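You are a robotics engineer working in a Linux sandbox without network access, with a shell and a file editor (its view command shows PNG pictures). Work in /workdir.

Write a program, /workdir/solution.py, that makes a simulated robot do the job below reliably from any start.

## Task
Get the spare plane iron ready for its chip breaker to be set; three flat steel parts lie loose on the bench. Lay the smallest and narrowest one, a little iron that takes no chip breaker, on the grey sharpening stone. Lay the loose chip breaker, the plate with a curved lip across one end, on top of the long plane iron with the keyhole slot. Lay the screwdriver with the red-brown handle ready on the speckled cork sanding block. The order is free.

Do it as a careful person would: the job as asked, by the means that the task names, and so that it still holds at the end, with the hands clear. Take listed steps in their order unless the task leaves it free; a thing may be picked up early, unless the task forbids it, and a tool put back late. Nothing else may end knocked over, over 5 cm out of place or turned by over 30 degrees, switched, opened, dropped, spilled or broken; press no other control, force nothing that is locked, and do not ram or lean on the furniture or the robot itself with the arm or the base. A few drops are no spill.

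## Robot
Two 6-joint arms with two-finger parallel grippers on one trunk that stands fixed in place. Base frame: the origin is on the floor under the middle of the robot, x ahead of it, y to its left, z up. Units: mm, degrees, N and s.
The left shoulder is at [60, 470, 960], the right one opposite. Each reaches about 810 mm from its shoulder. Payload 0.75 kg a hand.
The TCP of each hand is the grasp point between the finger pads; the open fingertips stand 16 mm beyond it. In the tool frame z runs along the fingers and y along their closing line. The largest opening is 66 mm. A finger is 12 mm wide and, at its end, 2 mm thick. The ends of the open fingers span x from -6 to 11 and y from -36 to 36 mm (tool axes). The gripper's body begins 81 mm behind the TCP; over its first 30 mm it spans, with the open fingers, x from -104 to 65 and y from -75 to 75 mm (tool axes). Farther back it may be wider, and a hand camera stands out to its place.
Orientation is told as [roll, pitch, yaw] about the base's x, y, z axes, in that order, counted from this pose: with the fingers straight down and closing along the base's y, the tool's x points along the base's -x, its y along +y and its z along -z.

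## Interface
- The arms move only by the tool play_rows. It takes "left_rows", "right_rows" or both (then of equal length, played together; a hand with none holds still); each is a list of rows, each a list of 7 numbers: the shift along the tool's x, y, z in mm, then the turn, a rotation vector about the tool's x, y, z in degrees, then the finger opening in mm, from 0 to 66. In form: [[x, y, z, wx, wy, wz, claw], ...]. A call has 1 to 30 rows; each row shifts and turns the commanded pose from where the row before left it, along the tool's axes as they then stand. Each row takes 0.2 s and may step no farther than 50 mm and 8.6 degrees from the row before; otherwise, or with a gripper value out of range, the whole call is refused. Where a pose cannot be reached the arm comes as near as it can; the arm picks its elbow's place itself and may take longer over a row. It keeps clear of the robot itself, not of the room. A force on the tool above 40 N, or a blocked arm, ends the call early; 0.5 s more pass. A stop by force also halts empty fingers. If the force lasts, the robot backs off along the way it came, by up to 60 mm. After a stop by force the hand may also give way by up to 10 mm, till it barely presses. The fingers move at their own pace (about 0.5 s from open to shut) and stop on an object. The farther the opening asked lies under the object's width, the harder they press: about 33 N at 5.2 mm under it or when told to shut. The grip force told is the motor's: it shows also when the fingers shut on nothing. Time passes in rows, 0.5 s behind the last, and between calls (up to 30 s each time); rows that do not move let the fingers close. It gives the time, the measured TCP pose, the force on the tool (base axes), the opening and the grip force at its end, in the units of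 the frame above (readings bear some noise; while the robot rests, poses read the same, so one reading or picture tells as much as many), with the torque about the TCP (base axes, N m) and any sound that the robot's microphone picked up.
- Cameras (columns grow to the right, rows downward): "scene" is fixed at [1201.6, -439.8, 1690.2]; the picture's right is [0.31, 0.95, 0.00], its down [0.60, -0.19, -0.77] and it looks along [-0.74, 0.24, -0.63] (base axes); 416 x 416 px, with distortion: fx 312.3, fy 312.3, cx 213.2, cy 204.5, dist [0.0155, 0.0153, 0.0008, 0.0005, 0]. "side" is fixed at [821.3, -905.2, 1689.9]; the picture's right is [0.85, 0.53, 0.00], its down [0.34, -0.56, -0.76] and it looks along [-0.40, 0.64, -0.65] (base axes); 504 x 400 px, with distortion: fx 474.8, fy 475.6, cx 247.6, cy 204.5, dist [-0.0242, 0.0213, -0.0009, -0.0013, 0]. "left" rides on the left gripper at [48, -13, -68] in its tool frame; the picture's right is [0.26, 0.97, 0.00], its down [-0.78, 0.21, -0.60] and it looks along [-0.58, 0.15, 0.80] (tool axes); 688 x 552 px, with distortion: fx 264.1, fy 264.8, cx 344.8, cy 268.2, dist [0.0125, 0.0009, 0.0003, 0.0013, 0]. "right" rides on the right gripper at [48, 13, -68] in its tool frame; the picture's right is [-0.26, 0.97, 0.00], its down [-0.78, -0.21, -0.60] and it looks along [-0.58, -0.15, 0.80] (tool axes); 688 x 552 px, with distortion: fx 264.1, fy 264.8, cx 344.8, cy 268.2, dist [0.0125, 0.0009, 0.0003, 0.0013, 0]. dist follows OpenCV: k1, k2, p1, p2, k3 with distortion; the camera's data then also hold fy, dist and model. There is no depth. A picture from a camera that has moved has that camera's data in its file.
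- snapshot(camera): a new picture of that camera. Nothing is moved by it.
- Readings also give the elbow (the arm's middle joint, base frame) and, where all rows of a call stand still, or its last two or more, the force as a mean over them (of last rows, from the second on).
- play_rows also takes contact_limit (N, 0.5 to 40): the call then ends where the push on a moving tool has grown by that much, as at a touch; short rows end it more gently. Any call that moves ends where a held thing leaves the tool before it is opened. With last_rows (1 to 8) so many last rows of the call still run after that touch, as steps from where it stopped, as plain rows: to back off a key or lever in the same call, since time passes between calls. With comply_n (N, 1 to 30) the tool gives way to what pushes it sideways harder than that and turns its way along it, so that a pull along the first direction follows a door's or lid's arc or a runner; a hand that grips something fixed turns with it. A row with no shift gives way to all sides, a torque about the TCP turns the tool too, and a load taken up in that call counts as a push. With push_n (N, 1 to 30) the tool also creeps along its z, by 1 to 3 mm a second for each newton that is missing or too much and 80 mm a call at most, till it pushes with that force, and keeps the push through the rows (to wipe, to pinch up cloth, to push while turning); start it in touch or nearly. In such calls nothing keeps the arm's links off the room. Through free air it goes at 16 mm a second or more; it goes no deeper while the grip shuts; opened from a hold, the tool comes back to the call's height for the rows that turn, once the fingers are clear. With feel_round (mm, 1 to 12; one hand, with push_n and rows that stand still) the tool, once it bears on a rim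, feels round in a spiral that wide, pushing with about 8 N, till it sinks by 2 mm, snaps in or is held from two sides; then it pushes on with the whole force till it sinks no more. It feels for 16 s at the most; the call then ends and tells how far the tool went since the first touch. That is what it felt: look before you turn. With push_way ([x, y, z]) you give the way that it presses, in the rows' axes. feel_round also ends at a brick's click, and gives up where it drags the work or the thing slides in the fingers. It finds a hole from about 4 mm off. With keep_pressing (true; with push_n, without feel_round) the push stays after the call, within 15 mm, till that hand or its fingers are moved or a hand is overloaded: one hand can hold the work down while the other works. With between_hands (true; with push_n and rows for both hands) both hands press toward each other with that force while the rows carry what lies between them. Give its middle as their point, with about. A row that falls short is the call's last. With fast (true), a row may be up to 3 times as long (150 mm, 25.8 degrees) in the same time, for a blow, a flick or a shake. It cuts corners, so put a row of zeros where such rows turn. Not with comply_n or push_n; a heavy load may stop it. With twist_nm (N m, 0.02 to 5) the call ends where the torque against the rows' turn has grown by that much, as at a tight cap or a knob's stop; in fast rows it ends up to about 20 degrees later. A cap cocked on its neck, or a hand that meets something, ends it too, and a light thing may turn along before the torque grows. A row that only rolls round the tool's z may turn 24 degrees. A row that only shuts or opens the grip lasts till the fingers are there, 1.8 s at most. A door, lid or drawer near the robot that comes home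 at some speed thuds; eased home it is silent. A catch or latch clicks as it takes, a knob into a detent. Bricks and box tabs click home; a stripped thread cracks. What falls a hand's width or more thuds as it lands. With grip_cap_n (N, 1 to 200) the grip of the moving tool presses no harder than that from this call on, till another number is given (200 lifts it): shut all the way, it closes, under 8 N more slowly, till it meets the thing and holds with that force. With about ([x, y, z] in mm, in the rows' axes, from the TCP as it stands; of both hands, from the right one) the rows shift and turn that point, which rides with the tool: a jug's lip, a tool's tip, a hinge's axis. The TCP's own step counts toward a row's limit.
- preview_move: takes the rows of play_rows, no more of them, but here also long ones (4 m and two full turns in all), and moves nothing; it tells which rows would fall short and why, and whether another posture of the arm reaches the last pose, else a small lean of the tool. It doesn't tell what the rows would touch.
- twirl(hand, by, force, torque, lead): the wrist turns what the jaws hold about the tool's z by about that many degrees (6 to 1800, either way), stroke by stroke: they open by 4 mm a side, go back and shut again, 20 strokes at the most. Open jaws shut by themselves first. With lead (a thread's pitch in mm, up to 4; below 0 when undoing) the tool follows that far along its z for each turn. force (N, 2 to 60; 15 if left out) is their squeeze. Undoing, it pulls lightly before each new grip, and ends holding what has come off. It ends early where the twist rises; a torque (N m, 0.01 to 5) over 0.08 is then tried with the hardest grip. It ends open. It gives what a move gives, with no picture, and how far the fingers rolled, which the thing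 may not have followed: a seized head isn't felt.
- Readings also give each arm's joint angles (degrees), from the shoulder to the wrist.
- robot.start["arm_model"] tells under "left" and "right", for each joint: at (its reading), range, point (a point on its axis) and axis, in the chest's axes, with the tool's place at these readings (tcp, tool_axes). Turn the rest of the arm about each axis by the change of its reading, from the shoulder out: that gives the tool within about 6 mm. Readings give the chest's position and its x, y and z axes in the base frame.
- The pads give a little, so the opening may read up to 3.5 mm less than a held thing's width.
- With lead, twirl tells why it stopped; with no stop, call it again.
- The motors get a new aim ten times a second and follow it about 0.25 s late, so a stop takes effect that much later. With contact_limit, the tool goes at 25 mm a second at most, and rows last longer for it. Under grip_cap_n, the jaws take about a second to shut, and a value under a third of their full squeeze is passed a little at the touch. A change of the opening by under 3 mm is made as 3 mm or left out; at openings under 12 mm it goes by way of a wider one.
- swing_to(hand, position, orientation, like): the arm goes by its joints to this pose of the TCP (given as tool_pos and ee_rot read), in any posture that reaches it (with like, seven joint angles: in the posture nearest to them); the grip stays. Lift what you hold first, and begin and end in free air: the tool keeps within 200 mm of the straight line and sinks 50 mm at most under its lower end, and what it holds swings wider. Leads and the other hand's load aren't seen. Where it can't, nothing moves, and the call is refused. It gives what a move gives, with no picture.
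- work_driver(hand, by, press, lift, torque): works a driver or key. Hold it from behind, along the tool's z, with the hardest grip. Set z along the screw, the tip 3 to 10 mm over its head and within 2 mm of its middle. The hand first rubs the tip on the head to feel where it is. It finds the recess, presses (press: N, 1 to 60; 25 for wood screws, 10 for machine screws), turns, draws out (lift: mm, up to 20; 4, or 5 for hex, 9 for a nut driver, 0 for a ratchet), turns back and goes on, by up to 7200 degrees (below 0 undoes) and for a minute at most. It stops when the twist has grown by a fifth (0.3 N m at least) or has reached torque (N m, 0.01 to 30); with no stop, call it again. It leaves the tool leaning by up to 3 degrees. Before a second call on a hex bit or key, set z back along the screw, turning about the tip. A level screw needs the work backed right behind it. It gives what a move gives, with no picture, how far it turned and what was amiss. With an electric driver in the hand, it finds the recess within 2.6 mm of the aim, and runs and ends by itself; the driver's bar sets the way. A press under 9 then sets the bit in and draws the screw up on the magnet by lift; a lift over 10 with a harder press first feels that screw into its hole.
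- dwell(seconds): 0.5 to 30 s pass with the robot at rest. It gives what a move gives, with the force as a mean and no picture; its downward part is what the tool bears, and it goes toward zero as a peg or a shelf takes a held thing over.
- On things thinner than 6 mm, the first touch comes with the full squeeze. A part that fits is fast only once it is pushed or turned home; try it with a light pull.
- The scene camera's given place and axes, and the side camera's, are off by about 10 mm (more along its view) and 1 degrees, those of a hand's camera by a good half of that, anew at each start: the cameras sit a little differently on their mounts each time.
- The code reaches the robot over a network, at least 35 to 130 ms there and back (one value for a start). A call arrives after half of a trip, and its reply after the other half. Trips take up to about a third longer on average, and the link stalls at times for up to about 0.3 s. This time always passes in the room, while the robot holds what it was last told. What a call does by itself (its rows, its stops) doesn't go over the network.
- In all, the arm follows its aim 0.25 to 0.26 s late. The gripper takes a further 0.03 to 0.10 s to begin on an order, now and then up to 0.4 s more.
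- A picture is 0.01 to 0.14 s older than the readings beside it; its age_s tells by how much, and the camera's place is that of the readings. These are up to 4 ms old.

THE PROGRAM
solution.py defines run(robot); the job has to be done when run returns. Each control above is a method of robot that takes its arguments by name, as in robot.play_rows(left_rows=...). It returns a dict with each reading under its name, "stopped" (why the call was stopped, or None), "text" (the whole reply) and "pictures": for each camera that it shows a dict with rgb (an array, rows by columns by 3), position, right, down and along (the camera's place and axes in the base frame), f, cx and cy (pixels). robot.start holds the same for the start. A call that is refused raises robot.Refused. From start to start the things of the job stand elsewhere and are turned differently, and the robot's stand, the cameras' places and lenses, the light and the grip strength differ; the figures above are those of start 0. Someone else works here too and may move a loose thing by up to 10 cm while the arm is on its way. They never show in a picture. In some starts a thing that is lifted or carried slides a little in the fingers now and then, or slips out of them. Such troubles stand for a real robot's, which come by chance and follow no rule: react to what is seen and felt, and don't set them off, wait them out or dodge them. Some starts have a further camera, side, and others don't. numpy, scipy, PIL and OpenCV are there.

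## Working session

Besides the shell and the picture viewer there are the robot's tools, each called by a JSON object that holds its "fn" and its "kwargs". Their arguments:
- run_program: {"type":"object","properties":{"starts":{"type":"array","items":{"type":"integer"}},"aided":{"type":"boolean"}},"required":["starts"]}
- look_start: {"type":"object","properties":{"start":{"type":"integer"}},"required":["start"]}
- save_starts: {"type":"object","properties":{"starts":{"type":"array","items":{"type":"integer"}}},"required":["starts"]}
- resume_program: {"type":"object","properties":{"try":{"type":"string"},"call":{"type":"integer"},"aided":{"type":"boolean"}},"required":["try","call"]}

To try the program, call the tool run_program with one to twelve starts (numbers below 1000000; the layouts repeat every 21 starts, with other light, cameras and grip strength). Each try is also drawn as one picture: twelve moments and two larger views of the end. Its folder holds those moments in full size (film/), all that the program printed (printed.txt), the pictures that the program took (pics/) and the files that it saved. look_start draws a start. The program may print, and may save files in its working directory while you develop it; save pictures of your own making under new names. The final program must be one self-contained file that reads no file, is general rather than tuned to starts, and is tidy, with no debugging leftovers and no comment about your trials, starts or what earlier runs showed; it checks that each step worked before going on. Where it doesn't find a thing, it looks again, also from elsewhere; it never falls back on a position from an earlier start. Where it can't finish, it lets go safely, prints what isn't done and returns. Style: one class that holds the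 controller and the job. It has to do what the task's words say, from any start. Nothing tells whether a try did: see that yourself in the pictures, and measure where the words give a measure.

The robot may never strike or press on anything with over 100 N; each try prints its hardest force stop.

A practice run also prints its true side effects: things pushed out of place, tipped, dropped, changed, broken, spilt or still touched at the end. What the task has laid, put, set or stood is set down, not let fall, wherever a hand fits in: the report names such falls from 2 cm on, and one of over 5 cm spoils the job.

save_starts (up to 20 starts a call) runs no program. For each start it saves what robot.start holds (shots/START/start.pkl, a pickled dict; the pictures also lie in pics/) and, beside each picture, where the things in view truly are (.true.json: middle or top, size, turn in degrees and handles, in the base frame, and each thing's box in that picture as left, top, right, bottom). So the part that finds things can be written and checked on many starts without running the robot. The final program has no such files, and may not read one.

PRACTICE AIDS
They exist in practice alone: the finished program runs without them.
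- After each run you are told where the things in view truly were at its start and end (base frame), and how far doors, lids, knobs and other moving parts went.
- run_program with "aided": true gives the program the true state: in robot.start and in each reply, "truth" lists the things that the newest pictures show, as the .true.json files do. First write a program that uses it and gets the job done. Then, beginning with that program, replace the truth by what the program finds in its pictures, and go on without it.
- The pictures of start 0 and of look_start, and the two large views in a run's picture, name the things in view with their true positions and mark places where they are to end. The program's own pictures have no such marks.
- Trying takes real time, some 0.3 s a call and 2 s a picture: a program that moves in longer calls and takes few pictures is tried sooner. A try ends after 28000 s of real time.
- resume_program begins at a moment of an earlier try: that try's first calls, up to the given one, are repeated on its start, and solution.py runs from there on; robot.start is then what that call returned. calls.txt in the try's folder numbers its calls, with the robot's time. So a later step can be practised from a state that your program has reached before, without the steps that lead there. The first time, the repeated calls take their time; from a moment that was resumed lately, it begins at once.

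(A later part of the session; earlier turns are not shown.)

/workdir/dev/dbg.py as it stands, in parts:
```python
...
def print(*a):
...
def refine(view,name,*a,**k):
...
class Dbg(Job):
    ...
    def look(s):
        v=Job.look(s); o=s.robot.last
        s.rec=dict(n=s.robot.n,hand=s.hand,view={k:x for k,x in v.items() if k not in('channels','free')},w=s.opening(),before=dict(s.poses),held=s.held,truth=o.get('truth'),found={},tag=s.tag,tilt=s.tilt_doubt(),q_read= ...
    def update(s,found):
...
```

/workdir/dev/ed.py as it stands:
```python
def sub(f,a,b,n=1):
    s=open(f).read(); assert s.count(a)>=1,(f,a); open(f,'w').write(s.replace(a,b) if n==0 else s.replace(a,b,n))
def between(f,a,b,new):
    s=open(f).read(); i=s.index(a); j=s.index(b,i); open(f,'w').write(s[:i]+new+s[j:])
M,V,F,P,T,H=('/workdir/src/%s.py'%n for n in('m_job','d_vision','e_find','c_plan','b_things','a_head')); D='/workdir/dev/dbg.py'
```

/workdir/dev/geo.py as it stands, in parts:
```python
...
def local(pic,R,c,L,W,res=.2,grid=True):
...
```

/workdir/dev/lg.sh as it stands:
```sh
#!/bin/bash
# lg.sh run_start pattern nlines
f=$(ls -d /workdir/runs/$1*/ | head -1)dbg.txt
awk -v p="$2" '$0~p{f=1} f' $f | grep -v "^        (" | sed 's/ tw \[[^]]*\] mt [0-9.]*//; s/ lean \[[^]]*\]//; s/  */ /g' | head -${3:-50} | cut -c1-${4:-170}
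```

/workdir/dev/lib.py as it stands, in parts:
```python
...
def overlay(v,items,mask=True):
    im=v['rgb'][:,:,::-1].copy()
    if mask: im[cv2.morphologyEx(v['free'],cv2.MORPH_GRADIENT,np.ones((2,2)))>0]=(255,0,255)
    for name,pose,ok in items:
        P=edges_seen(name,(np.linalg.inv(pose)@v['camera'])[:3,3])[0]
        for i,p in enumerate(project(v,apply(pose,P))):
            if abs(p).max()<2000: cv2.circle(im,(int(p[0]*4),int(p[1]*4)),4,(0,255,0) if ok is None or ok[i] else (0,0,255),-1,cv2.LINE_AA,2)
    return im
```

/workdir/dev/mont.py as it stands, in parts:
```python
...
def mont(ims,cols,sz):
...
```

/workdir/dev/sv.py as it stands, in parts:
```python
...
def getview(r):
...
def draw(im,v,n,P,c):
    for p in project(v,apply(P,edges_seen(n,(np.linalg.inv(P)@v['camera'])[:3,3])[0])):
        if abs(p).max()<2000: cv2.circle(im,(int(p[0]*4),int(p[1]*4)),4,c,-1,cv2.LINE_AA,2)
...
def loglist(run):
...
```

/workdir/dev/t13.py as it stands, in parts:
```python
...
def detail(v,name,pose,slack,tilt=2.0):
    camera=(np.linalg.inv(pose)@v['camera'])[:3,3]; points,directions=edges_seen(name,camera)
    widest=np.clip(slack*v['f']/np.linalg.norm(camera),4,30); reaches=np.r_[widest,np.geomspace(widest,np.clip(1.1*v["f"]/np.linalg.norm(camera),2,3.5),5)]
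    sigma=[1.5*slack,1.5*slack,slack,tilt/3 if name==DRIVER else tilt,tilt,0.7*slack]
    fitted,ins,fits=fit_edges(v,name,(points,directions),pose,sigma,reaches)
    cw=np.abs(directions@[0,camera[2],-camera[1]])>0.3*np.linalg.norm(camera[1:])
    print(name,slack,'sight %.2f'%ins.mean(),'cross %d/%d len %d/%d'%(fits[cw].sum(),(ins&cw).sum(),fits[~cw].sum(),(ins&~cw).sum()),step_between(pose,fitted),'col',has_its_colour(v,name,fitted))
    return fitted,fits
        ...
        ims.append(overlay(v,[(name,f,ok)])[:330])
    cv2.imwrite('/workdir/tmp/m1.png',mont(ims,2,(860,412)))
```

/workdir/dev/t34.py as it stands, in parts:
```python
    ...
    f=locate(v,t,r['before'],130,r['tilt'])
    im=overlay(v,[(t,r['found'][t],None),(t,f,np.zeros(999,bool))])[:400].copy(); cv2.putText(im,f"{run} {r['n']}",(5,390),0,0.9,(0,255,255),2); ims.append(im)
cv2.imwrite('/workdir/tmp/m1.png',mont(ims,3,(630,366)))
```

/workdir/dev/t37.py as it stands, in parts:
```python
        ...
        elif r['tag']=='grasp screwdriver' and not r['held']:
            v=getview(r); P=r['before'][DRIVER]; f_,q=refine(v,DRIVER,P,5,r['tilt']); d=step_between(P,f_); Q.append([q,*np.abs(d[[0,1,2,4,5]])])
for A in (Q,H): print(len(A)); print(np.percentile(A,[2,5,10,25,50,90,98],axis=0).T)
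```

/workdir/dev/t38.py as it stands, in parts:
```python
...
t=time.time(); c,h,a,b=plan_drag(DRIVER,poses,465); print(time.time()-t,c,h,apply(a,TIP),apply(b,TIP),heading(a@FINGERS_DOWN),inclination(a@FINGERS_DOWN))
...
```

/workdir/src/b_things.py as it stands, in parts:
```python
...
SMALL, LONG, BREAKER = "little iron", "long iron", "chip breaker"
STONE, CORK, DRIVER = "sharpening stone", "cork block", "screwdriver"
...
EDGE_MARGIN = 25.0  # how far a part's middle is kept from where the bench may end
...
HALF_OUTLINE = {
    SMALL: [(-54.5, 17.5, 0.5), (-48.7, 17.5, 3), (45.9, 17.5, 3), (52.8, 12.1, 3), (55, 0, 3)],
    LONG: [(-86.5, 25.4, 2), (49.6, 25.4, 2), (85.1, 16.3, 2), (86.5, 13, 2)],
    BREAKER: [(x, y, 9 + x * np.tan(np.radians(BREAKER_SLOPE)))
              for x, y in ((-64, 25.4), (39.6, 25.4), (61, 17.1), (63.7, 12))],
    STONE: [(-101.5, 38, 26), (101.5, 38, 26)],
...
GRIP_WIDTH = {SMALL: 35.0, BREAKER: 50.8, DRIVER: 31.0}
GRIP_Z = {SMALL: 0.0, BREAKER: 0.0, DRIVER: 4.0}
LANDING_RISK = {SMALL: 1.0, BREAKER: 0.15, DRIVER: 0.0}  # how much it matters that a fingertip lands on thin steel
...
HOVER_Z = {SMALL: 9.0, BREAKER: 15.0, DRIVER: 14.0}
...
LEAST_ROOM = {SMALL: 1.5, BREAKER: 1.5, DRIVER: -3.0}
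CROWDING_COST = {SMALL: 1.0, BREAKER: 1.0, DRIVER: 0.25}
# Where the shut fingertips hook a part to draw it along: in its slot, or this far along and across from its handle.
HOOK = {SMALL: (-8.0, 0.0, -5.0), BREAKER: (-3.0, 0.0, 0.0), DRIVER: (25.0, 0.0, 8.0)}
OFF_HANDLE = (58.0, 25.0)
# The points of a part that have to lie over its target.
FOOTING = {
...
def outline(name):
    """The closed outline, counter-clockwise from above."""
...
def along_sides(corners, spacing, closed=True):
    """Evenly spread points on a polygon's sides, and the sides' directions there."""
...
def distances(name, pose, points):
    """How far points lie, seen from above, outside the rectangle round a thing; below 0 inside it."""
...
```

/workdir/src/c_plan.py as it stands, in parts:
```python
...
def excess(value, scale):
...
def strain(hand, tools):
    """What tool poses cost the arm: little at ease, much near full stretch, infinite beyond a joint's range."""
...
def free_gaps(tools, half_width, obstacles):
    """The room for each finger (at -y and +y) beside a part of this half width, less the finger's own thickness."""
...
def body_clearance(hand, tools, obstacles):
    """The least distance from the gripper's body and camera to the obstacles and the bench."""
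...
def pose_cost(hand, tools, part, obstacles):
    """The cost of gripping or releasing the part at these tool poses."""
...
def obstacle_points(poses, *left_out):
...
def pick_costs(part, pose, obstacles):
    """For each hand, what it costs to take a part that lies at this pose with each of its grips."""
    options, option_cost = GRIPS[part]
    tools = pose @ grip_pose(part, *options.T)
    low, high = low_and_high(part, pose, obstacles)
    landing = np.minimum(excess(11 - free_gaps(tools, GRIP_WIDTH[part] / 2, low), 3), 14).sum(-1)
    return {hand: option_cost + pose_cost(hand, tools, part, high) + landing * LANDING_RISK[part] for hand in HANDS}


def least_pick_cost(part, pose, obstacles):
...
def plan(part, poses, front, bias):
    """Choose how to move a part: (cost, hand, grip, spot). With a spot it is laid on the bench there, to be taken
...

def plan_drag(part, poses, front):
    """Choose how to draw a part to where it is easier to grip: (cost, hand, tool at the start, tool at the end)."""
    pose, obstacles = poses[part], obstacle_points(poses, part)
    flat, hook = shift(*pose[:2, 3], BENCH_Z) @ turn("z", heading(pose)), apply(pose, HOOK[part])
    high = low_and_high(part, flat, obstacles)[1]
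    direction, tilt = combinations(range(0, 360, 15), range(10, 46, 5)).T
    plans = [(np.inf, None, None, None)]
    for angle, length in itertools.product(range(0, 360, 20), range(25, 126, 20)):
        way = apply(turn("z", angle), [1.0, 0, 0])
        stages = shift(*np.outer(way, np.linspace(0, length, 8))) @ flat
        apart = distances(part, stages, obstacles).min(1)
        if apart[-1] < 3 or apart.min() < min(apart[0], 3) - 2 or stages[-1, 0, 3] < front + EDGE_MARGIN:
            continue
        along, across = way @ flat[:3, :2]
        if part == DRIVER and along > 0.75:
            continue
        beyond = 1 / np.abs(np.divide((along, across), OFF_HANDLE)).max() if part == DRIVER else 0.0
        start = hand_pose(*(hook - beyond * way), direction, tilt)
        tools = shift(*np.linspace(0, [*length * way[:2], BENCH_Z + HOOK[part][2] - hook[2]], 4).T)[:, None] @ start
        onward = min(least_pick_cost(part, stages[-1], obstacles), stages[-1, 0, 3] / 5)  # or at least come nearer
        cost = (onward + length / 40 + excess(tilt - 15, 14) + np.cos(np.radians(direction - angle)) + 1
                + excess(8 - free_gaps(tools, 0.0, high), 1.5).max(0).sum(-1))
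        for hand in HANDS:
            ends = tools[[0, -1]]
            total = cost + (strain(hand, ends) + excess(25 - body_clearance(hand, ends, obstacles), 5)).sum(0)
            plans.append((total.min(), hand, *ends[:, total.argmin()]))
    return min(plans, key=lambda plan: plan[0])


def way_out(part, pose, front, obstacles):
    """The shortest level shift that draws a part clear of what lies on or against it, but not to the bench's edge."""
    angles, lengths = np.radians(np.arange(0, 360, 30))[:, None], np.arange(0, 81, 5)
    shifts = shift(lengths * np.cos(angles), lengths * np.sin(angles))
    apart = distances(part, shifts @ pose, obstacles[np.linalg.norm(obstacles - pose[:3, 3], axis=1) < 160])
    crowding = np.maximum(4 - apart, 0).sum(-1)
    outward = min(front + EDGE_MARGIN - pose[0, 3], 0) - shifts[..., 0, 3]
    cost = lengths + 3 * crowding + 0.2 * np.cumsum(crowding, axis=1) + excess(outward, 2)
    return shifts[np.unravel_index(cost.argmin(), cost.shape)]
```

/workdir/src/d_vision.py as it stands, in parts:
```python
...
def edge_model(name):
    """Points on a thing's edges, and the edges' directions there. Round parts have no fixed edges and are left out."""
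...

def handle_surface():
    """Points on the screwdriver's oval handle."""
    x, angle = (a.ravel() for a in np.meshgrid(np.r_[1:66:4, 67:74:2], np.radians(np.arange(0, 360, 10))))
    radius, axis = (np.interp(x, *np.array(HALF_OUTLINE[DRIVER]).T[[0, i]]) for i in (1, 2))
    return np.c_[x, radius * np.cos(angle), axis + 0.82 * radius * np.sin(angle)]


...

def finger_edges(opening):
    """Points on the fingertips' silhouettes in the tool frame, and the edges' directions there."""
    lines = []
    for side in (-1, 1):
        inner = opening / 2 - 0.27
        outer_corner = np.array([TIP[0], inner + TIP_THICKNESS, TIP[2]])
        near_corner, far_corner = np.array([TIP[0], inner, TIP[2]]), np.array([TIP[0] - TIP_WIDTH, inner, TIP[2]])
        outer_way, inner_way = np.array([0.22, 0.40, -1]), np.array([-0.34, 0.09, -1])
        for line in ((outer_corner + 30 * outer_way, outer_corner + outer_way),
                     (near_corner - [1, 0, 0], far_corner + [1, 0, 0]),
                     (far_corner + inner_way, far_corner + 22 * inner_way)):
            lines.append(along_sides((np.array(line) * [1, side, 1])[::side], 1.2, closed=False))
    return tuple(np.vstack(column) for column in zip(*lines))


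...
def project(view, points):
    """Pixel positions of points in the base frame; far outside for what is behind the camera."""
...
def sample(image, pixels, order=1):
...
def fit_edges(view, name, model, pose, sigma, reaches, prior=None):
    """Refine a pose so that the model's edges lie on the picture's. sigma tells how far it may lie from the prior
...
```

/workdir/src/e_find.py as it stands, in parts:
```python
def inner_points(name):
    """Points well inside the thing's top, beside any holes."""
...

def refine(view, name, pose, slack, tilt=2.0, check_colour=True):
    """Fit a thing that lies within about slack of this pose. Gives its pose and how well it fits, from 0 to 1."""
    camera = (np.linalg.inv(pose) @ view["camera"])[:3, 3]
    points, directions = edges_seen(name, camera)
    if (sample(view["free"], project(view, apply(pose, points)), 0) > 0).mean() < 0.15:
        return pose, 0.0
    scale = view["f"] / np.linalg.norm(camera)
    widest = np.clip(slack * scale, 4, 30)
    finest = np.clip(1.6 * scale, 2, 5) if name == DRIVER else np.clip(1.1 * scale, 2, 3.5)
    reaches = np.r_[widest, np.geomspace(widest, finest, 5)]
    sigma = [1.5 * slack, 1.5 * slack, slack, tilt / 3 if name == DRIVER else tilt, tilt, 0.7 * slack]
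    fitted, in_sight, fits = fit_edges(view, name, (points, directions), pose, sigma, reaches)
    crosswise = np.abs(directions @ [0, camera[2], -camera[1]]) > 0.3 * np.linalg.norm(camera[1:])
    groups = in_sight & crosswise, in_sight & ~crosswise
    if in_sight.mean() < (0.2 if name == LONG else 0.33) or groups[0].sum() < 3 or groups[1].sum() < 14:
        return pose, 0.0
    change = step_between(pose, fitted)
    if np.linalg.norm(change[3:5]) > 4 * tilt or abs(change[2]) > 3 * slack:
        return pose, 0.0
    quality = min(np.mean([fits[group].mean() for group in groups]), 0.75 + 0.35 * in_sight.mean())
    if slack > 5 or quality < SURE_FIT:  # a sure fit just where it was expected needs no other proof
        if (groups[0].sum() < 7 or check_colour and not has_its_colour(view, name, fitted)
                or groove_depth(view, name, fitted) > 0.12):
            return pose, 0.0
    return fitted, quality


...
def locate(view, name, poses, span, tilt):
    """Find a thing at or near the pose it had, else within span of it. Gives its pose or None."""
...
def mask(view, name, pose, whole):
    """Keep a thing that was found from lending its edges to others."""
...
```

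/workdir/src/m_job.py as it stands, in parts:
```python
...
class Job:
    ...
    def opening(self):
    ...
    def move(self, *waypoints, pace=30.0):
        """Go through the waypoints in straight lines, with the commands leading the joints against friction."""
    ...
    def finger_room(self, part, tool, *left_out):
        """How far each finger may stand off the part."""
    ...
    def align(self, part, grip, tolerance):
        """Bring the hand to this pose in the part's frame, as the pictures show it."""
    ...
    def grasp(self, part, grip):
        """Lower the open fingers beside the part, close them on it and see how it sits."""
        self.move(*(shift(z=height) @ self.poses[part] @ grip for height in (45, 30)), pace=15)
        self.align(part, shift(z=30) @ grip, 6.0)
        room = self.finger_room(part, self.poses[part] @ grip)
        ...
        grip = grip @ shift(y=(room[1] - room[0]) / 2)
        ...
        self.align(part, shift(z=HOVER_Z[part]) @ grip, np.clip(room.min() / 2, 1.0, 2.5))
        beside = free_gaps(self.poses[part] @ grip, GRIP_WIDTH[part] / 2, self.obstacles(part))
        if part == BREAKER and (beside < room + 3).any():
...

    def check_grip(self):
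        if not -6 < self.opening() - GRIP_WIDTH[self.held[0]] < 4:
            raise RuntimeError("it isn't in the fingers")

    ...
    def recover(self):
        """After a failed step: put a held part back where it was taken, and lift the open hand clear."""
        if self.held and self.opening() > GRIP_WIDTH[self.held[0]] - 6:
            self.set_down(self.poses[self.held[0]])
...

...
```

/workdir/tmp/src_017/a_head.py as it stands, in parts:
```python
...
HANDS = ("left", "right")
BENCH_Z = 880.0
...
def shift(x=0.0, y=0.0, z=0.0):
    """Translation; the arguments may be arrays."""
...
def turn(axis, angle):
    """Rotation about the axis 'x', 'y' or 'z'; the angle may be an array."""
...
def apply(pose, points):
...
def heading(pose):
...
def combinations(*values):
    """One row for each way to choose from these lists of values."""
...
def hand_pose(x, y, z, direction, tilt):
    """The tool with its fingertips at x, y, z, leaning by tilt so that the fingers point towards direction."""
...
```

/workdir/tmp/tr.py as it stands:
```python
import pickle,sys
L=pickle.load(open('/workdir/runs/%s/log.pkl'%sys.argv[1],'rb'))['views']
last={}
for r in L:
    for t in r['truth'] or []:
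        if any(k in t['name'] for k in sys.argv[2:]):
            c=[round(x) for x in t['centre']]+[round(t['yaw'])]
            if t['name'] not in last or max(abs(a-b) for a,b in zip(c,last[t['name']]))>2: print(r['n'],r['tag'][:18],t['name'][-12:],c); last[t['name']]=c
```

```bash
cd /workdir; dev/lg.sh 019_start63 "DROP" 42 140; python tmp/tr.py 019_start63 sanding screwdriver | head -14
```

```text
[ 35 52.5] DROP screwdriver l tip [545.1 134.3 914.3] dir 8 F [ 3.2 -2.4 5.3] w 29.2
transfer failed: DROP
[ 37 54.8] == recover 
[ 38 56.2] == survey 
[ 40 58.8] see l tip [ 378.8 199.6 1147.7] dir -18 F [-0.4 0.9 -9.3] w 66.1
 cork bloc q1.00 at [538.7 84.9 878.3 8.6] d [ 0.1 -0.7 0.8 0.9]
 screwdriv q1.00 at [ 583.6 138.2 875.8 -172.6] d [-10.6 0.8 -4.2 -0.4]
 chip brea q1.00 at [439.9 119.9 882.1 90. ] d [ 1.9 -0.5 0.9 0.2]
 long iron q0.89 at [504.4 -86.2 882.6 27.3] d [ 0.5 -0.3 -0.9 0.2]
 plan screwdriver 23.1 left [180. 15. 10.] None
[ 40 58.8] == inspect screwdriver
[ 42 62.7] see l tip [527.7 132.1 952.9] dir 8 F [-21. 16.9 -5.9] w 66.1
 cork bloc q0.90 at [535. 87.5 878.7 8.9] d [-3.3 3.1 0.4 0.2]
 screwdriv q0.84 at [ 575.8 140.5 882.3 -172.4] d [ 7.4 -3.3 6.5 0.2]
 plan screwdriver 15.7 left [180. 20. 10.] None
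[ 42 62.7] == grasp screwdriver
[ 44 65.4] settle [ 0.5 -1.3 -5.5] -> [ 1.7 -2. 2. ] [ 0.1 -0. -0.1] 1
[ 45 65.4] see l tip [537.8 133.4 918.6] dir 8 F [ 21.7 -18.6 1.3] w 66.1
 cork bloc q0.92 at [536.3 86.8 878.9 8.5] d [ 1.2 -0.9 0.3 -0.4]
 screwdriv q0.84 at [ 575.8 140.2 882.5 -172.5] d [ 0. 0.3 0.2 -0. ]
 room [-3. 10.]
[ 50 70.8] settle [ 1.8 -2.9 10.4] -> [ -5.1 7.3 -18.9] [-0.9 0.5 0.9] 4
[ 51 70.8] see l tip [530.3 148.7 881.6] dir 7 F [ 3.5 -1.3 15.6] w 38.2
transfer failed: it has moved
[ 51 70.8] == recover 
[ 52 73.3] == survey 
 plan screwdriver 19.6 left [180. 25. -10.] None
[ 52 73.3] == inspect screwdriver
[ 54 74.6] see l tip [530.5 134.5 953.6] dir 7 F [ 18.4 -15.9 1.5] w 66.1
 screwdriv q0.93 at [574.3 146.3 878.2 178. ] d [ 0.7 -6.2 -4.3 -9.6]
 plan screwdriver 5.5 left [180. 30. 0.] None
[ 54 74.6] == grasp screwdriver
 STOP stopped in row 2 (left hand): the force on the tool passed its limit at 40 N (the readings are from after the stop); the commanded pos
 STOP stopped in row 3 (left hand): the force on the tool passed its limit at 44 N (the readings are from after the stop); the commanded pos
[ 61 83.3] settle [ 2.8 -7. 29. ] -> [-0. -0. -1.9] [-0.4 0.4 0. ] 6
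[ 62 83.3] see l tip [544.3 147.4 910.3] dir -2 F [-0.2 0.5 -8.6] w 66.1
 screwdriv q0.88 at [572.9 145.3 880.3 177.8] d [ 1.4 1. 2.1 -0.1]
 room [ 0.2 10. ]
[ 67 89.0] settle [ 1.2 -0.3 0.6] -> [-0.9 -0.3 -2.3] [-0.1 0.1 0.4] 4
[ 68 89.0] see l tip [542.2 151.1 896. ] dir -3 F [ 3.7 -3.2 5.6] w 41.0
 screwdriv q0.96 at [572.2 144.9 880.3 176.6] d [ 0.7 0.4 -0. -1.2]
[ 70 90.4] see l tip [543.4 151.8 885.7] dir -3 F [ 1.9 -2.4 5.3] w 41.0
4 survey   screwdriver [651, 264, 890, 88]
4 survey  anding block [538, 89, 895, -171]
34 aim   screwdriver [561, 168, 961, 89]
40 survey   screwdriver [578, 144, 890, 97]
51 grasp screwdriver  screwdriver [574, 147, 890, 88]
51 grasp screwdriver anding block [536, 93, 912, -170]
62 grasp screwdriver anding block [547, 85, 911, -170]
72 grasp screwdriver  screwdriver [575, 151, 890, 86]
74 aim   screwdriver [559, 169, 961, 89]
76 aim   screwdriver [539, 109, 943, 89]
76 aim  anding block [547, 81, 911, -174]
78 aim   screwdriver [501, 170, 962, 90]
85 survey   screwdriver [576, 144, 890, 88]
122 grasp screwdriver anding block [547, 77, 911, -175]
```

```bash
cd /workdir/dev; cat > t39.py <<'E'
from t13 import *
ims=[]
def col(view,name,pose):
    points, directions = along_sides(outline(name), 5.0)
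    inside, around = (project(view, apply(pose, p)) for p in (inner_points(name), points + 9 * np.cross(directions, [0, 0, 1])))
    inside, around = (p[sample(view["free"], p, 0) > 0] for p in (inside, around))
    return np.round([np.median(sample(c, inside)) - np.median(sample(c, around)) for c in view["channels"]],2)
for run in ('019_start80','019_start72','019_start74'):
    k=0
    for r in loglist(run):
        if r['tag'].endswith('screwdriver') and not r['held'] and DRIVER not in r['found'] and k<4:
            v=getview(r); k+=1
            if CORK in r['found']: mask(v,CORK,r['found'][CORK],False)
            print(run,r['n'],r['tag'][:5],end=' '); f,ok=detail(v,DRIVER,r['before'][DRIVER],10,r['tilt']); print('     ',col(v,DRIVER,f))
            im=overlay(v,[(DRIVER,f,ok)])[:360,60:620].copy(); cv2.putText(im,f"{run} {r['n']}",(5,350),0,0.9,(0,255,255),2); ims.append(im)
cv2.imwrite('/workdir/tmp/m1.png',mont(ims,4,(470,302)))
E
python t39.py
```

```text
019_start80 44 inspe screwdriver 10 sight 1.00 cross 3/12 len 17/82 [ 0.13  0.13 -4.04  0.   -0.01 -0.11] col False
      [-0.57  0.22  0.12]
019_start80 73 inspe screwdriver 10 sight 0.65 cross 2/15 len 19/49 [-0.59  2.44 -0.31 -0.    0.08  1.42] col False
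      [-0.05 -0.24 -0.11]
019_start80 88 inspe screwdriver 10 sight 0.90 cross 0/6 len 33/78 [ 2.74  5.71 -2.95  0.   -0.14  0.42] col True
      [-0.63  0.46  0.4 ]
019_start80 97 inspe screwdriver 10 sight 0.89 cross 1/6 len 47/74 [-3.53  0.97 -9.51  0.01  0.19  1.17] col True
      [-0.38  0.41  0.38]
019_start72 30 inspe screwdriver 10 sight 1.00 cross 4/14 len 30/82 [ 6.54 -1.36  8.42  0.    0.09 -1.66] col True
      [-0.33  0.32  0.35]
019_start72 70 grasp screwdriver 10 sight 1.00 cross 6/14 len 51/82 [-8.19  1.77 -7.44 -0.   -0.15 -0.43] col True
      [-0.33  0.36  0.38]
019_start72 162 inspe screwdriver 10 sight 1.00 cross 8/14 len 40/82 [-8.55 -2.96 -6.97  0.01 -0.04 -2.62] col True
      [-0.23  0.32  0.37]
019_start72 167 inspe screwdriver 10 sight 1.00 cross 4/12 len 43/82 [-4.63 -1.6  -4.   -0.   -0.24 -2.94] col True
      [-0.29  0.33  0.37]
019_start74 55 grasp screwdriver 10 sight 0.86 cross 13/26 len 22/55 [2.74 0.9  4.35 0.02 0.43 2.02] col True
      [-0.19  0.2   0.18]
019_start74 90 grasp screwdriver 10 sight 0.81 cross 10/27 len 18/47 [ 0.02 -0.42  1.62  0.01 -0.41 -0.46] col True
      [-0.82  0.35  0.3 ]
```

View /workdir/tmp/m1.png

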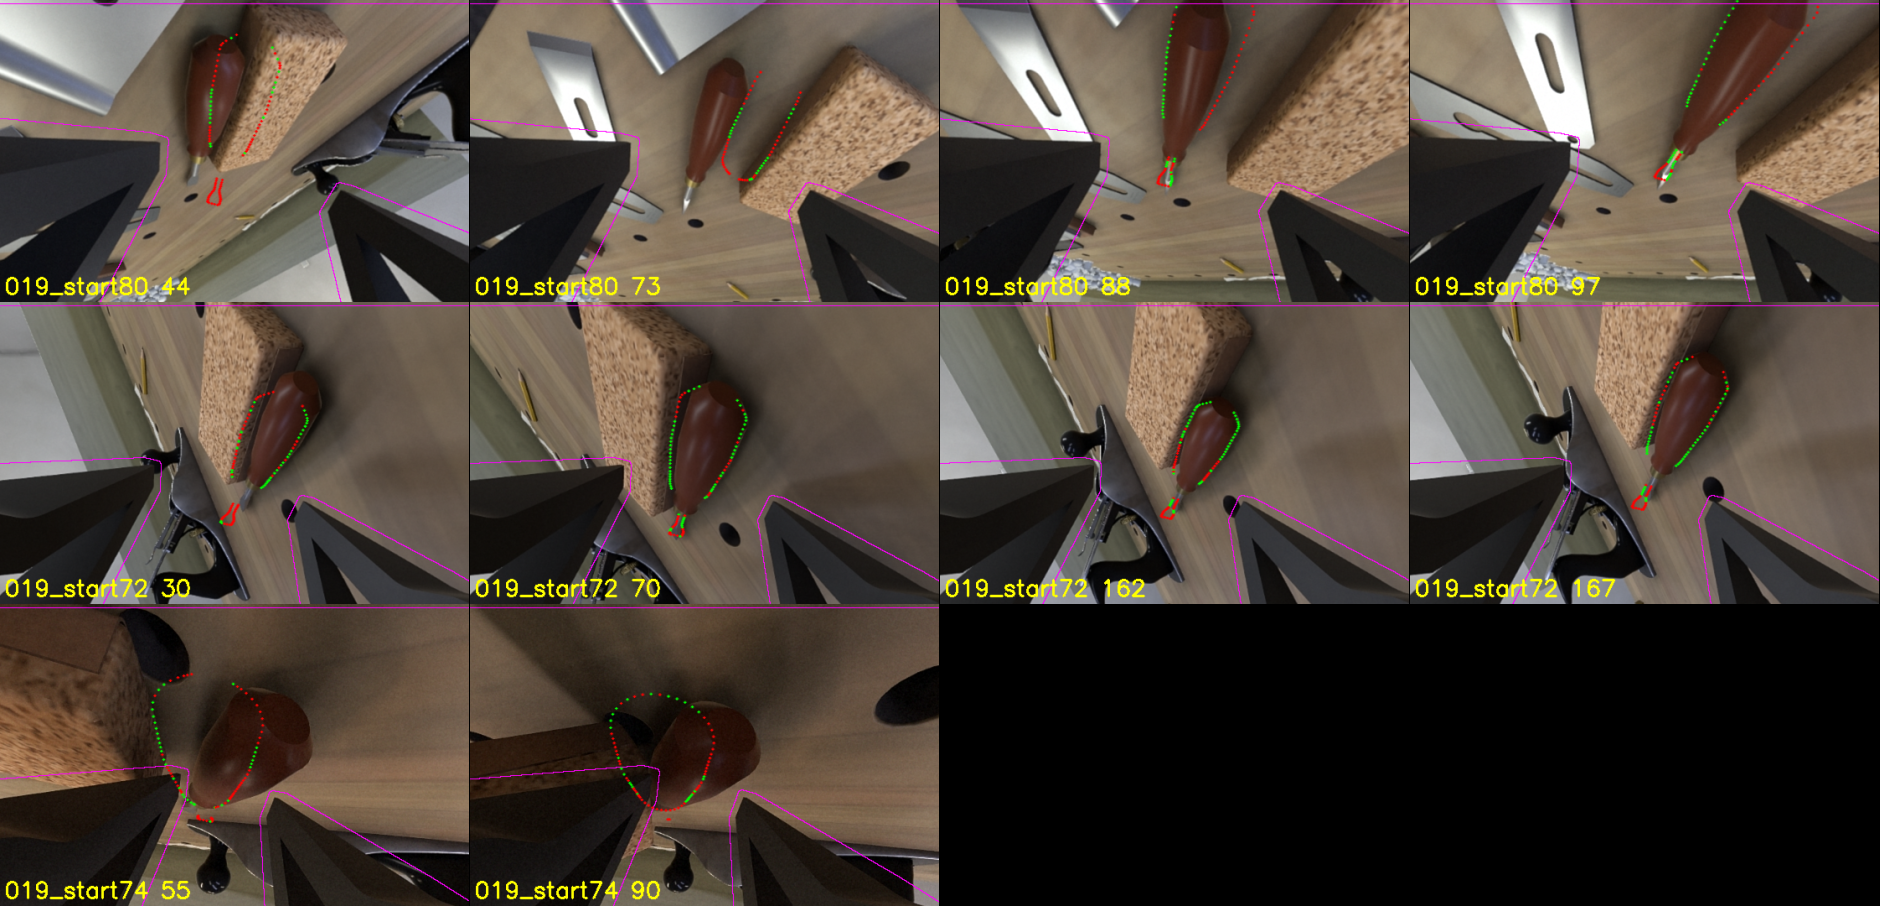

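```bash
cd /workdir/dev; cat > e.py <<'E'
from ed import *
# --- vision: the screwdriver on its narrow side
between(V,'def handle_surface','def finger_edges','''def driver_model(on_edge):
    """The edges of the screwdriver's blade and points on its oval handle, as it lies flat or on its narrow side."""
    x, angle = (a.ravel() for a in np.meshgrid(np.r_[1:66:4, 67:74:2], np.radians(np.arange(0, 360, 10))))
    radius, axis = (np.interp(x, *np.array(HALF_OUTLINE[DRIVER]).T[[0, i]]) for i in (1, 2))
    width, height = (0.82, 1.0) if on_edge else (1.0, 0.82)
    handle, lift = np.c_[x, width * radius * np.cos(angle), axis + height * radius * np.sin(angle)], [0, 0, 2.3 * on_edge]
    points, directions = EDGES[DRIVER]
    keep = points[:, 0] > (-47 if on_edge else -99)
    return points[keep] + lift, directions[keep], handle + lift


EDGES = {name: edge_model(name) for name in HALF_OUTLINE}
DRIVER_MODELS = driver_model(False), driver_model(True)


def edges_seen(name, camera):
    """The thing's edges in each way that it may lie, for a camera at this place in its frame. The screwdriver's
    handle shows its silhouette, and may hide the blade."""
    if name != DRIVER:
        yield EDGES[name]
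        return
    for points, directions, handle in DRIVER_MODELS:
        facing = Rotation.align_vectors([camera - handle.mean(0)], [[0, 0, 1]])[0].as_matrix()
        body, blade = (local[:, :2] / -local[:, 2:] for local in ((handle - camera) @ facing, (points - camera) @ facing))
        hull = ConvexHull(body)
        bare = (blade @ hull.equations[:, :2].T + hull.equations[:, 2]).max(1) > 0.04
        rim = along_sides(handle[hull.vertices], 2.5)
        yield tuple(np.vstack([a[bare], b[rim[0][:, 0] > 8]]) for a, b in zip((points, directions), rim))


''')
sub(F,'''def refine(view, name, pose, slack, tilt=2.0, check_colour=True):
    """Fit a thing that lies within about slack of this pose. Gives its pose and how well it fits, from 0 to 1."""
    camera = (np.linalg.inv(pose) @ view["camera"])[:3, 3]
    points, directions = edges_seen(name, camera)
''','''def refine(view, name, pose, slack, tilt, check_colour):
    """Fit a thing that lies within about slack of this pose. Gives its pose and how well it fits, from 0 to 1."""
    models = edges_seen(name, (np.linalg.inv(pose) @ view["camera"])[:3, 3])
    return max((fit_model(view, name, model, pose, slack, tilt, check_colour) for model in models), key=lambda fit: fit[1])


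def fit_model(view, name, model, pose, slack, tilt, check_colour):
    (points, directions), camera = model, (np.linalg.inv(pose) @ view["camera"])[:3, 3]
''')
sub(F,'fit_edges(view, name, (points, directions), pose, sigma, reaches)','fit_edges(view, name, model, pose, sigma, reaches)')
# --- constants
between(T,'# Where the shut fingertips hook','# The points of a part','''# Where the shut fingertips hook a part to draw it along: x, z, how far off its middle line they start (not at all
# in a slot) and the lever with which it swings round.
HOOKS = {SMALL: [(-8, -5, 0, np.inf)], BREAKER: [(-3, 0, 0, np.inf)],
         DRIVER: [(25, 8, 25, np.inf), (-45, 3, 14, -115), (55, 8, 25, 110)]}
''')
sub(T,'GRIP_Z = {','LEAST_GRIP = {SMALL: 29.0, BREAKER: 45.0, DRIVER: 18.0}  # the opening that still shows it to be held\nGRIP_Z = {')
sub(M,'if not -6 < self.opening() - GRIP_WIDTH[self.held[0]] < 4:','if not LEAST_GRIP[self.held[0]] < self.opening() < GRIP_WIDTH[self.held[0]] + 4:')
sub(M,'self.opening() > GRIP_WIDTH[self.held[0]] - 6:','self.opening() > LEAST_GRIP[self.held[0]]:')
# --- planning
sub(P,'''    return {hand: option_cost + pose_cost(hand, tools, part, high) + landing * LANDING_RISK[part] for hand in HANDS}
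''','''    on_rim = (free_gaps(tools, GRIP_WIDTH[part] / 2, high) < LEAST_ROOM[part] - 7).any(-1)  # that would tip the cork
    cost = option_cost + LANDING_RISK[part] * landing + 200 * on_rim
    return {hand: cost + pose_cost(hand, tools, part, high) for hand in HANDS}
''')
between(P,'def plan_drag','def way_out','''def drags(part, pose):
    """Ways to draw a part along the bench: the fingertips' start and end, and the part's poses on the way."""
    flat = shift(*pose[:2, 3], BENCH_Z) @ turn("z", heading(pose))
    for (x, z, off, lever), angle, length in itertools.product(HOOKS[part], range(10, 360, 20), range(25, 126, 20)):
        way = apply(turn("z", angle), [1.0, 0, 0])
        if off and abs(way[1]) < 0.7:
            continue
        steps = np.outer(way, np.linspace(0, length, 8))
        stages = flat @ shift(*steps) @ shift(x) @ turn("z", np.degrees(np.arctan(steps[1] / lever))) @ shift(-x)
        start = [x, 0, z] - off * way / abs(way[1])
        yield apply(pose, start), apply(flat, [x, 0, z] + length * way - (off - 8 * (off > 0)) * way), stages


def plan_drag(part, poses, front):
    """Choose how to draw a part to where it is easier to grip: (cost, hand, tool at the start, tool at the end)."""
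    obstacles = obstacle_points(poses, part)
    high = obstacles[obstacles[:, 2] > BENCH_Z + 6.5]
    direction, tilt = combinations(range(0, 360, 15), range(10, 46, 5)).T
    plans = [(np.inf, None, None, None)]
    for start, end, stages in drags(part, poses[part]):
        apart = distances(part, stages, obstacles).min(1)
        if apart[-1] < 3 or apart.min() < min(apart[0], 3) - 4 or stages[-1, 0, 3] < front + EDGE_MARGIN:
            continue
        tools = hand_pose(*np.linspace(start, end, 4).T[..., None], direction, tilt)
        onward = min(least_pick_cost(part, stages[-1], obstacles), stages[-1, 0, 3] / 5)  # or at least come nearer
        pushing = np.cos(np.radians(direction) - np.arctan2(*(end - start)[1::-1])) + 1
        cost = (onward + np.linalg.norm(end - start) / 40 + excess(tilt - 15, 14) + pushing
                + excess(8 - free_gaps(tools, 0.0, high), 1.5).max(0).sum(-1))
        for hand in HANDS:
            ends = tools[[0, -1]]
            total = cost + (strain(hand, ends) + excess(25 - body_clearance(hand, ends, obstacles), 5)).sum(0)
            plans.append((total.min(), hand, *ends[:, total.argmin()]))
    return min(plans, key=lambda plan: plan[0])


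''')
sub(P,'''        start = [x, 0, z] - off * way / abs(way[1])
        yield apply(pose, start), apply(flat, [x, 0, z] + length * way - (off - 8 * (off > 0)) * way), stages
''','''        start = [x, 0, z] - off * way / abs(way[1])
        yield apply(pose, start), apply(flat, start + (length + 0.3 * off) * way), stages
''')
between(M,'        self.move(*(shift(z=height) @ self.poses[part] @ grip for height in (45, 30))','        beside = free_gaps(','''        self.move(shift(z=55) @ self.poses[part] @ grip, pace=15)
        for height, loosest in ((40, 6.0), (HOVER_Z[part], 2.5)):
            room = self.finger_room(part, self.poses[part] @ grip)
            self.claw[self.hand] = GRIP_WIDTH[part] + room.sum()
            hover = shift(z=height) @ grip @ shift(y=(room[1] - room[0]) / 2)
            self.move(self.poses[part] @ hover, pace=8)
            self.align(part, hover, np.clip(room.min() * loosest / 5, loosest / 3.5, loosest))
        grip = shift(z=-HOVER_Z[part]) @ hover
''')
E
python e.py; python - <<'E'
import re
for f in ('sv.py','lib.py','t13.py'):
    s=open(f).read()
    s=s.replace("edges_seen(n,(np.linalg.inv(P)@v['camera'])[:3,3])[0]","next(edges_seen(n,(np.linalg.inv(P)@v['camera'])[:3,3]))[0]")
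    s=s.replace("edges_seen(name,(np.linalg.inv(pose)@v['camera'])[:3,3])[0]","next(edges_seen(name,(np.linalg.inv(pose)@v['camera'])[:3,3]))[0]").replace("ok[i] else","ok[min(i,len(ok)-1)] else")
    s=s.replace("=edges_seen(name,camera)","=next(edges_seen(name,camera))")
    open(f,'w').write(s)
E
sed -i "s/r\['tilt'\]); d=/r['tilt'],True); d=/" t37.py; python t37.py | grep "^\[\["; python t38.py | tail -21
cat > t40.py <<'E'
from t13 import *
for run in ('019_start80','019_start72','019_start74'):
    out=[]
    for r in loglist(run):
        if r['tag'].endswith('screwdriver') and not r['held'] and (DRIVER not in r['found'] or r['q'][DRIVER]<0.78):
            v=getview(r); p=locate(v,DRIVER,r['before'],130*r['tag'].startswith('insp'),r['tilt']); T=[t for t in r['truth'] if 'screwdriver' in t['name']]
            out.append('%d%s:%s'%(r['n'],r['tag'][0],'none' if p is None else '%.2f/e%d'%(refine(v,DRIVER,p,5,2,True)[1],np.linalg.norm(p[:2,3]-T[0]['centre'][:2]))))
    print(run,*out)
E
python t40.py
```

```text
[[0.56 0.67 0.75 0.84 0.89 0.98 0.99]
[[0.69 0.72 0.75 0.81 0.87 0.97 0.98]
[64.1 25.   8. ] [ 32.46 -61.92   4.86]
[[ 74.38 103.57  26.08]
 [-31.36  73.27  26.08]
 [-14.29  13.66  26.08]
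 [ 91.46  43.96  26.08]]
200 0 1 0 pick 218 drag 2 left [-45. -14.   3.] [-45.  55.   3.] -45.0 20.0
200 0 1 180 pick 217 drag 7 left [-57.  14.   3.] [  1. -54.   3.] 135.0 35.0
200 0 -1 0 pick 221 drag 6 left [-40.  14.   3.] [-57. -32.   3.] 30.0 25.0
200 0 -1 180 pick 220 drag 20 left [ 46. -25.   8.] [ 91. 100.   8.] 90.0 35.0
200 60 1 0 pick 217 drag 2 left [-50. -14.   3.] [-26.  51.   3.] -105.0 15.0
200 60 1 180 pick 217 drag 2 left [-50.  14.   3.] [-26. -51.   3.] 105.0 20.0
200 60 -1 0 pick inf drag 145 left [-45.  14.   3.] [-45. -35.   3.] -60.0 40.0
200 60 -1 180 pick inf drag 161 left [-50. -14.   3.] [-33.  32.   3.] 60.0 45.0
150 120 1 0 pick 219 drag 9 left [-57. -14.   3.] [ 1. 54.  3.] -135.0 35.0
150 120 1 180 pick 219 drag 3 left [-45.  14.   3.] [-45. -55.   3.] 45.0 20.0
150 120 -1 0 pick 224 drag 67 left [ 4. 25.  8.] [ 89. -77.   8.] -165.0 25.0
150 120 -1 180 pick 227 drag 11 left [-40. -14.   3.] [-57.  32.   3.] 0.0 30.0
250 90 1 0 pick 216 drag 2 left [-50. -14.   3.] [-26.  51.   3.] -105.0 20.0
250 90 1 180 pick 216 drag 2 left [-50.  14.   3.] [-26. -51.   3.] 105.0 15.0
250 90 -1 0 pick 249 drag 83 left [-50.  14.   3.] [-33. -32.   3.] -75.0 40.0
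250 90 -1 180 pick inf drag 138 left [-57. -14.   3.] [-25.  24.   3.] 45.0 30.0
019_start80 44i:0.99/e5 62g:0.65/e70 68g:0.72/e69 70g:0.73/e71 73i:none 88i:0.98/e4 97i:none 130i:none 157i:0.35/e7 184i:0.84/e6 205i:0.97/e6 220i:0.00/e6 229i:none 262i:none
019_start72 30i:0.88/e11 37i:0.78/e11 40g:0.71/e89 42g:0.74/e96 44g:0.68/e94 50g:0.78/e100 53g:0.72/e101 55g:0.71/e101 67i:0.90/e14 70g:0.90/e11 73i:0.90/e12 77g:0.70/e11 79g:0.75/e12 85g:0.69/e12 91g:0.70/e12 97g:0.75/e11 103g:0.75/e12 106g:0.70/e11 108g:0.75/e11 110g:0.68/e11 112g:0.71/e11 162i:0.78/e13 167i:0.95/e12 172i:0.93/e10 177i:0.86/e14 181g:0.75/e12 187g:0.73/e10 205g:0.77/e11 208g:0.73/e11 210g:0.80/e13 212g:0.77/e11 214g:0.74/e12 225g:none 239i:0.85/e14
019_start74 55g:none 90g:none
```

```bash
cd /workdir; ls; ls src dev; wc -l src/*.py; cat dev/build.sh
```

```text
dev
pics
runs
shots
solution.py
src
start0
tmp
dev:
ba.py
build.sh
dbg.py
e.py
ed.py
ev.sh
exp_collect.py
exp_head.py
fing.py
fing2.py
fing3.py
fit.py
geo.py
kin.py
lay.py
lg.sh
lib.py
mont.py
mounts.py
orth.py
pm.py
st.py
summ.py
sv.py
t1.py
t10.py
t11.py
t12.py
t13.py
t14.py
t15.py
t16.py
t17.py
t18.py
t19.py
t2.py
t20.py
t21.py
t22.py
t23.py
t24.py
t25.py
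t26.py
t27.py
t28.py
t29.py
t3.py
t30.py
t31.py
t32.py
t33.py
t34.py
t35.py
t36.py
t37.py
t38.py
t39.py
t4.py
t40.py
t5.py
t6.py
t7.py
t8.py
t9.py
tplan.py

src:
a_head.py
b_things.py
c_plan.py
d_vision.py
e_find.py
m_job.py
  184 src/a_head.py
  100 src/b_things.py
  192 src/c_plan.py
  211 src/d_vision.py
  179 src/e_find.py
  548 src/m_job.py
 1414 total
#!/bin/bash
cd /workdir; cat src/[a-z]_*.py > solution.py
[ "$1" = final ] || sed "s/^DROPS=0/DROPS=${1:-0}/" dev/dbg.py >> solution.py
python -c "import ast;ast.parse(open('solution.py').read())" && python -c "import sys; sys.dont_write_bytecode=True; import solution"; wc -l solution.py
```

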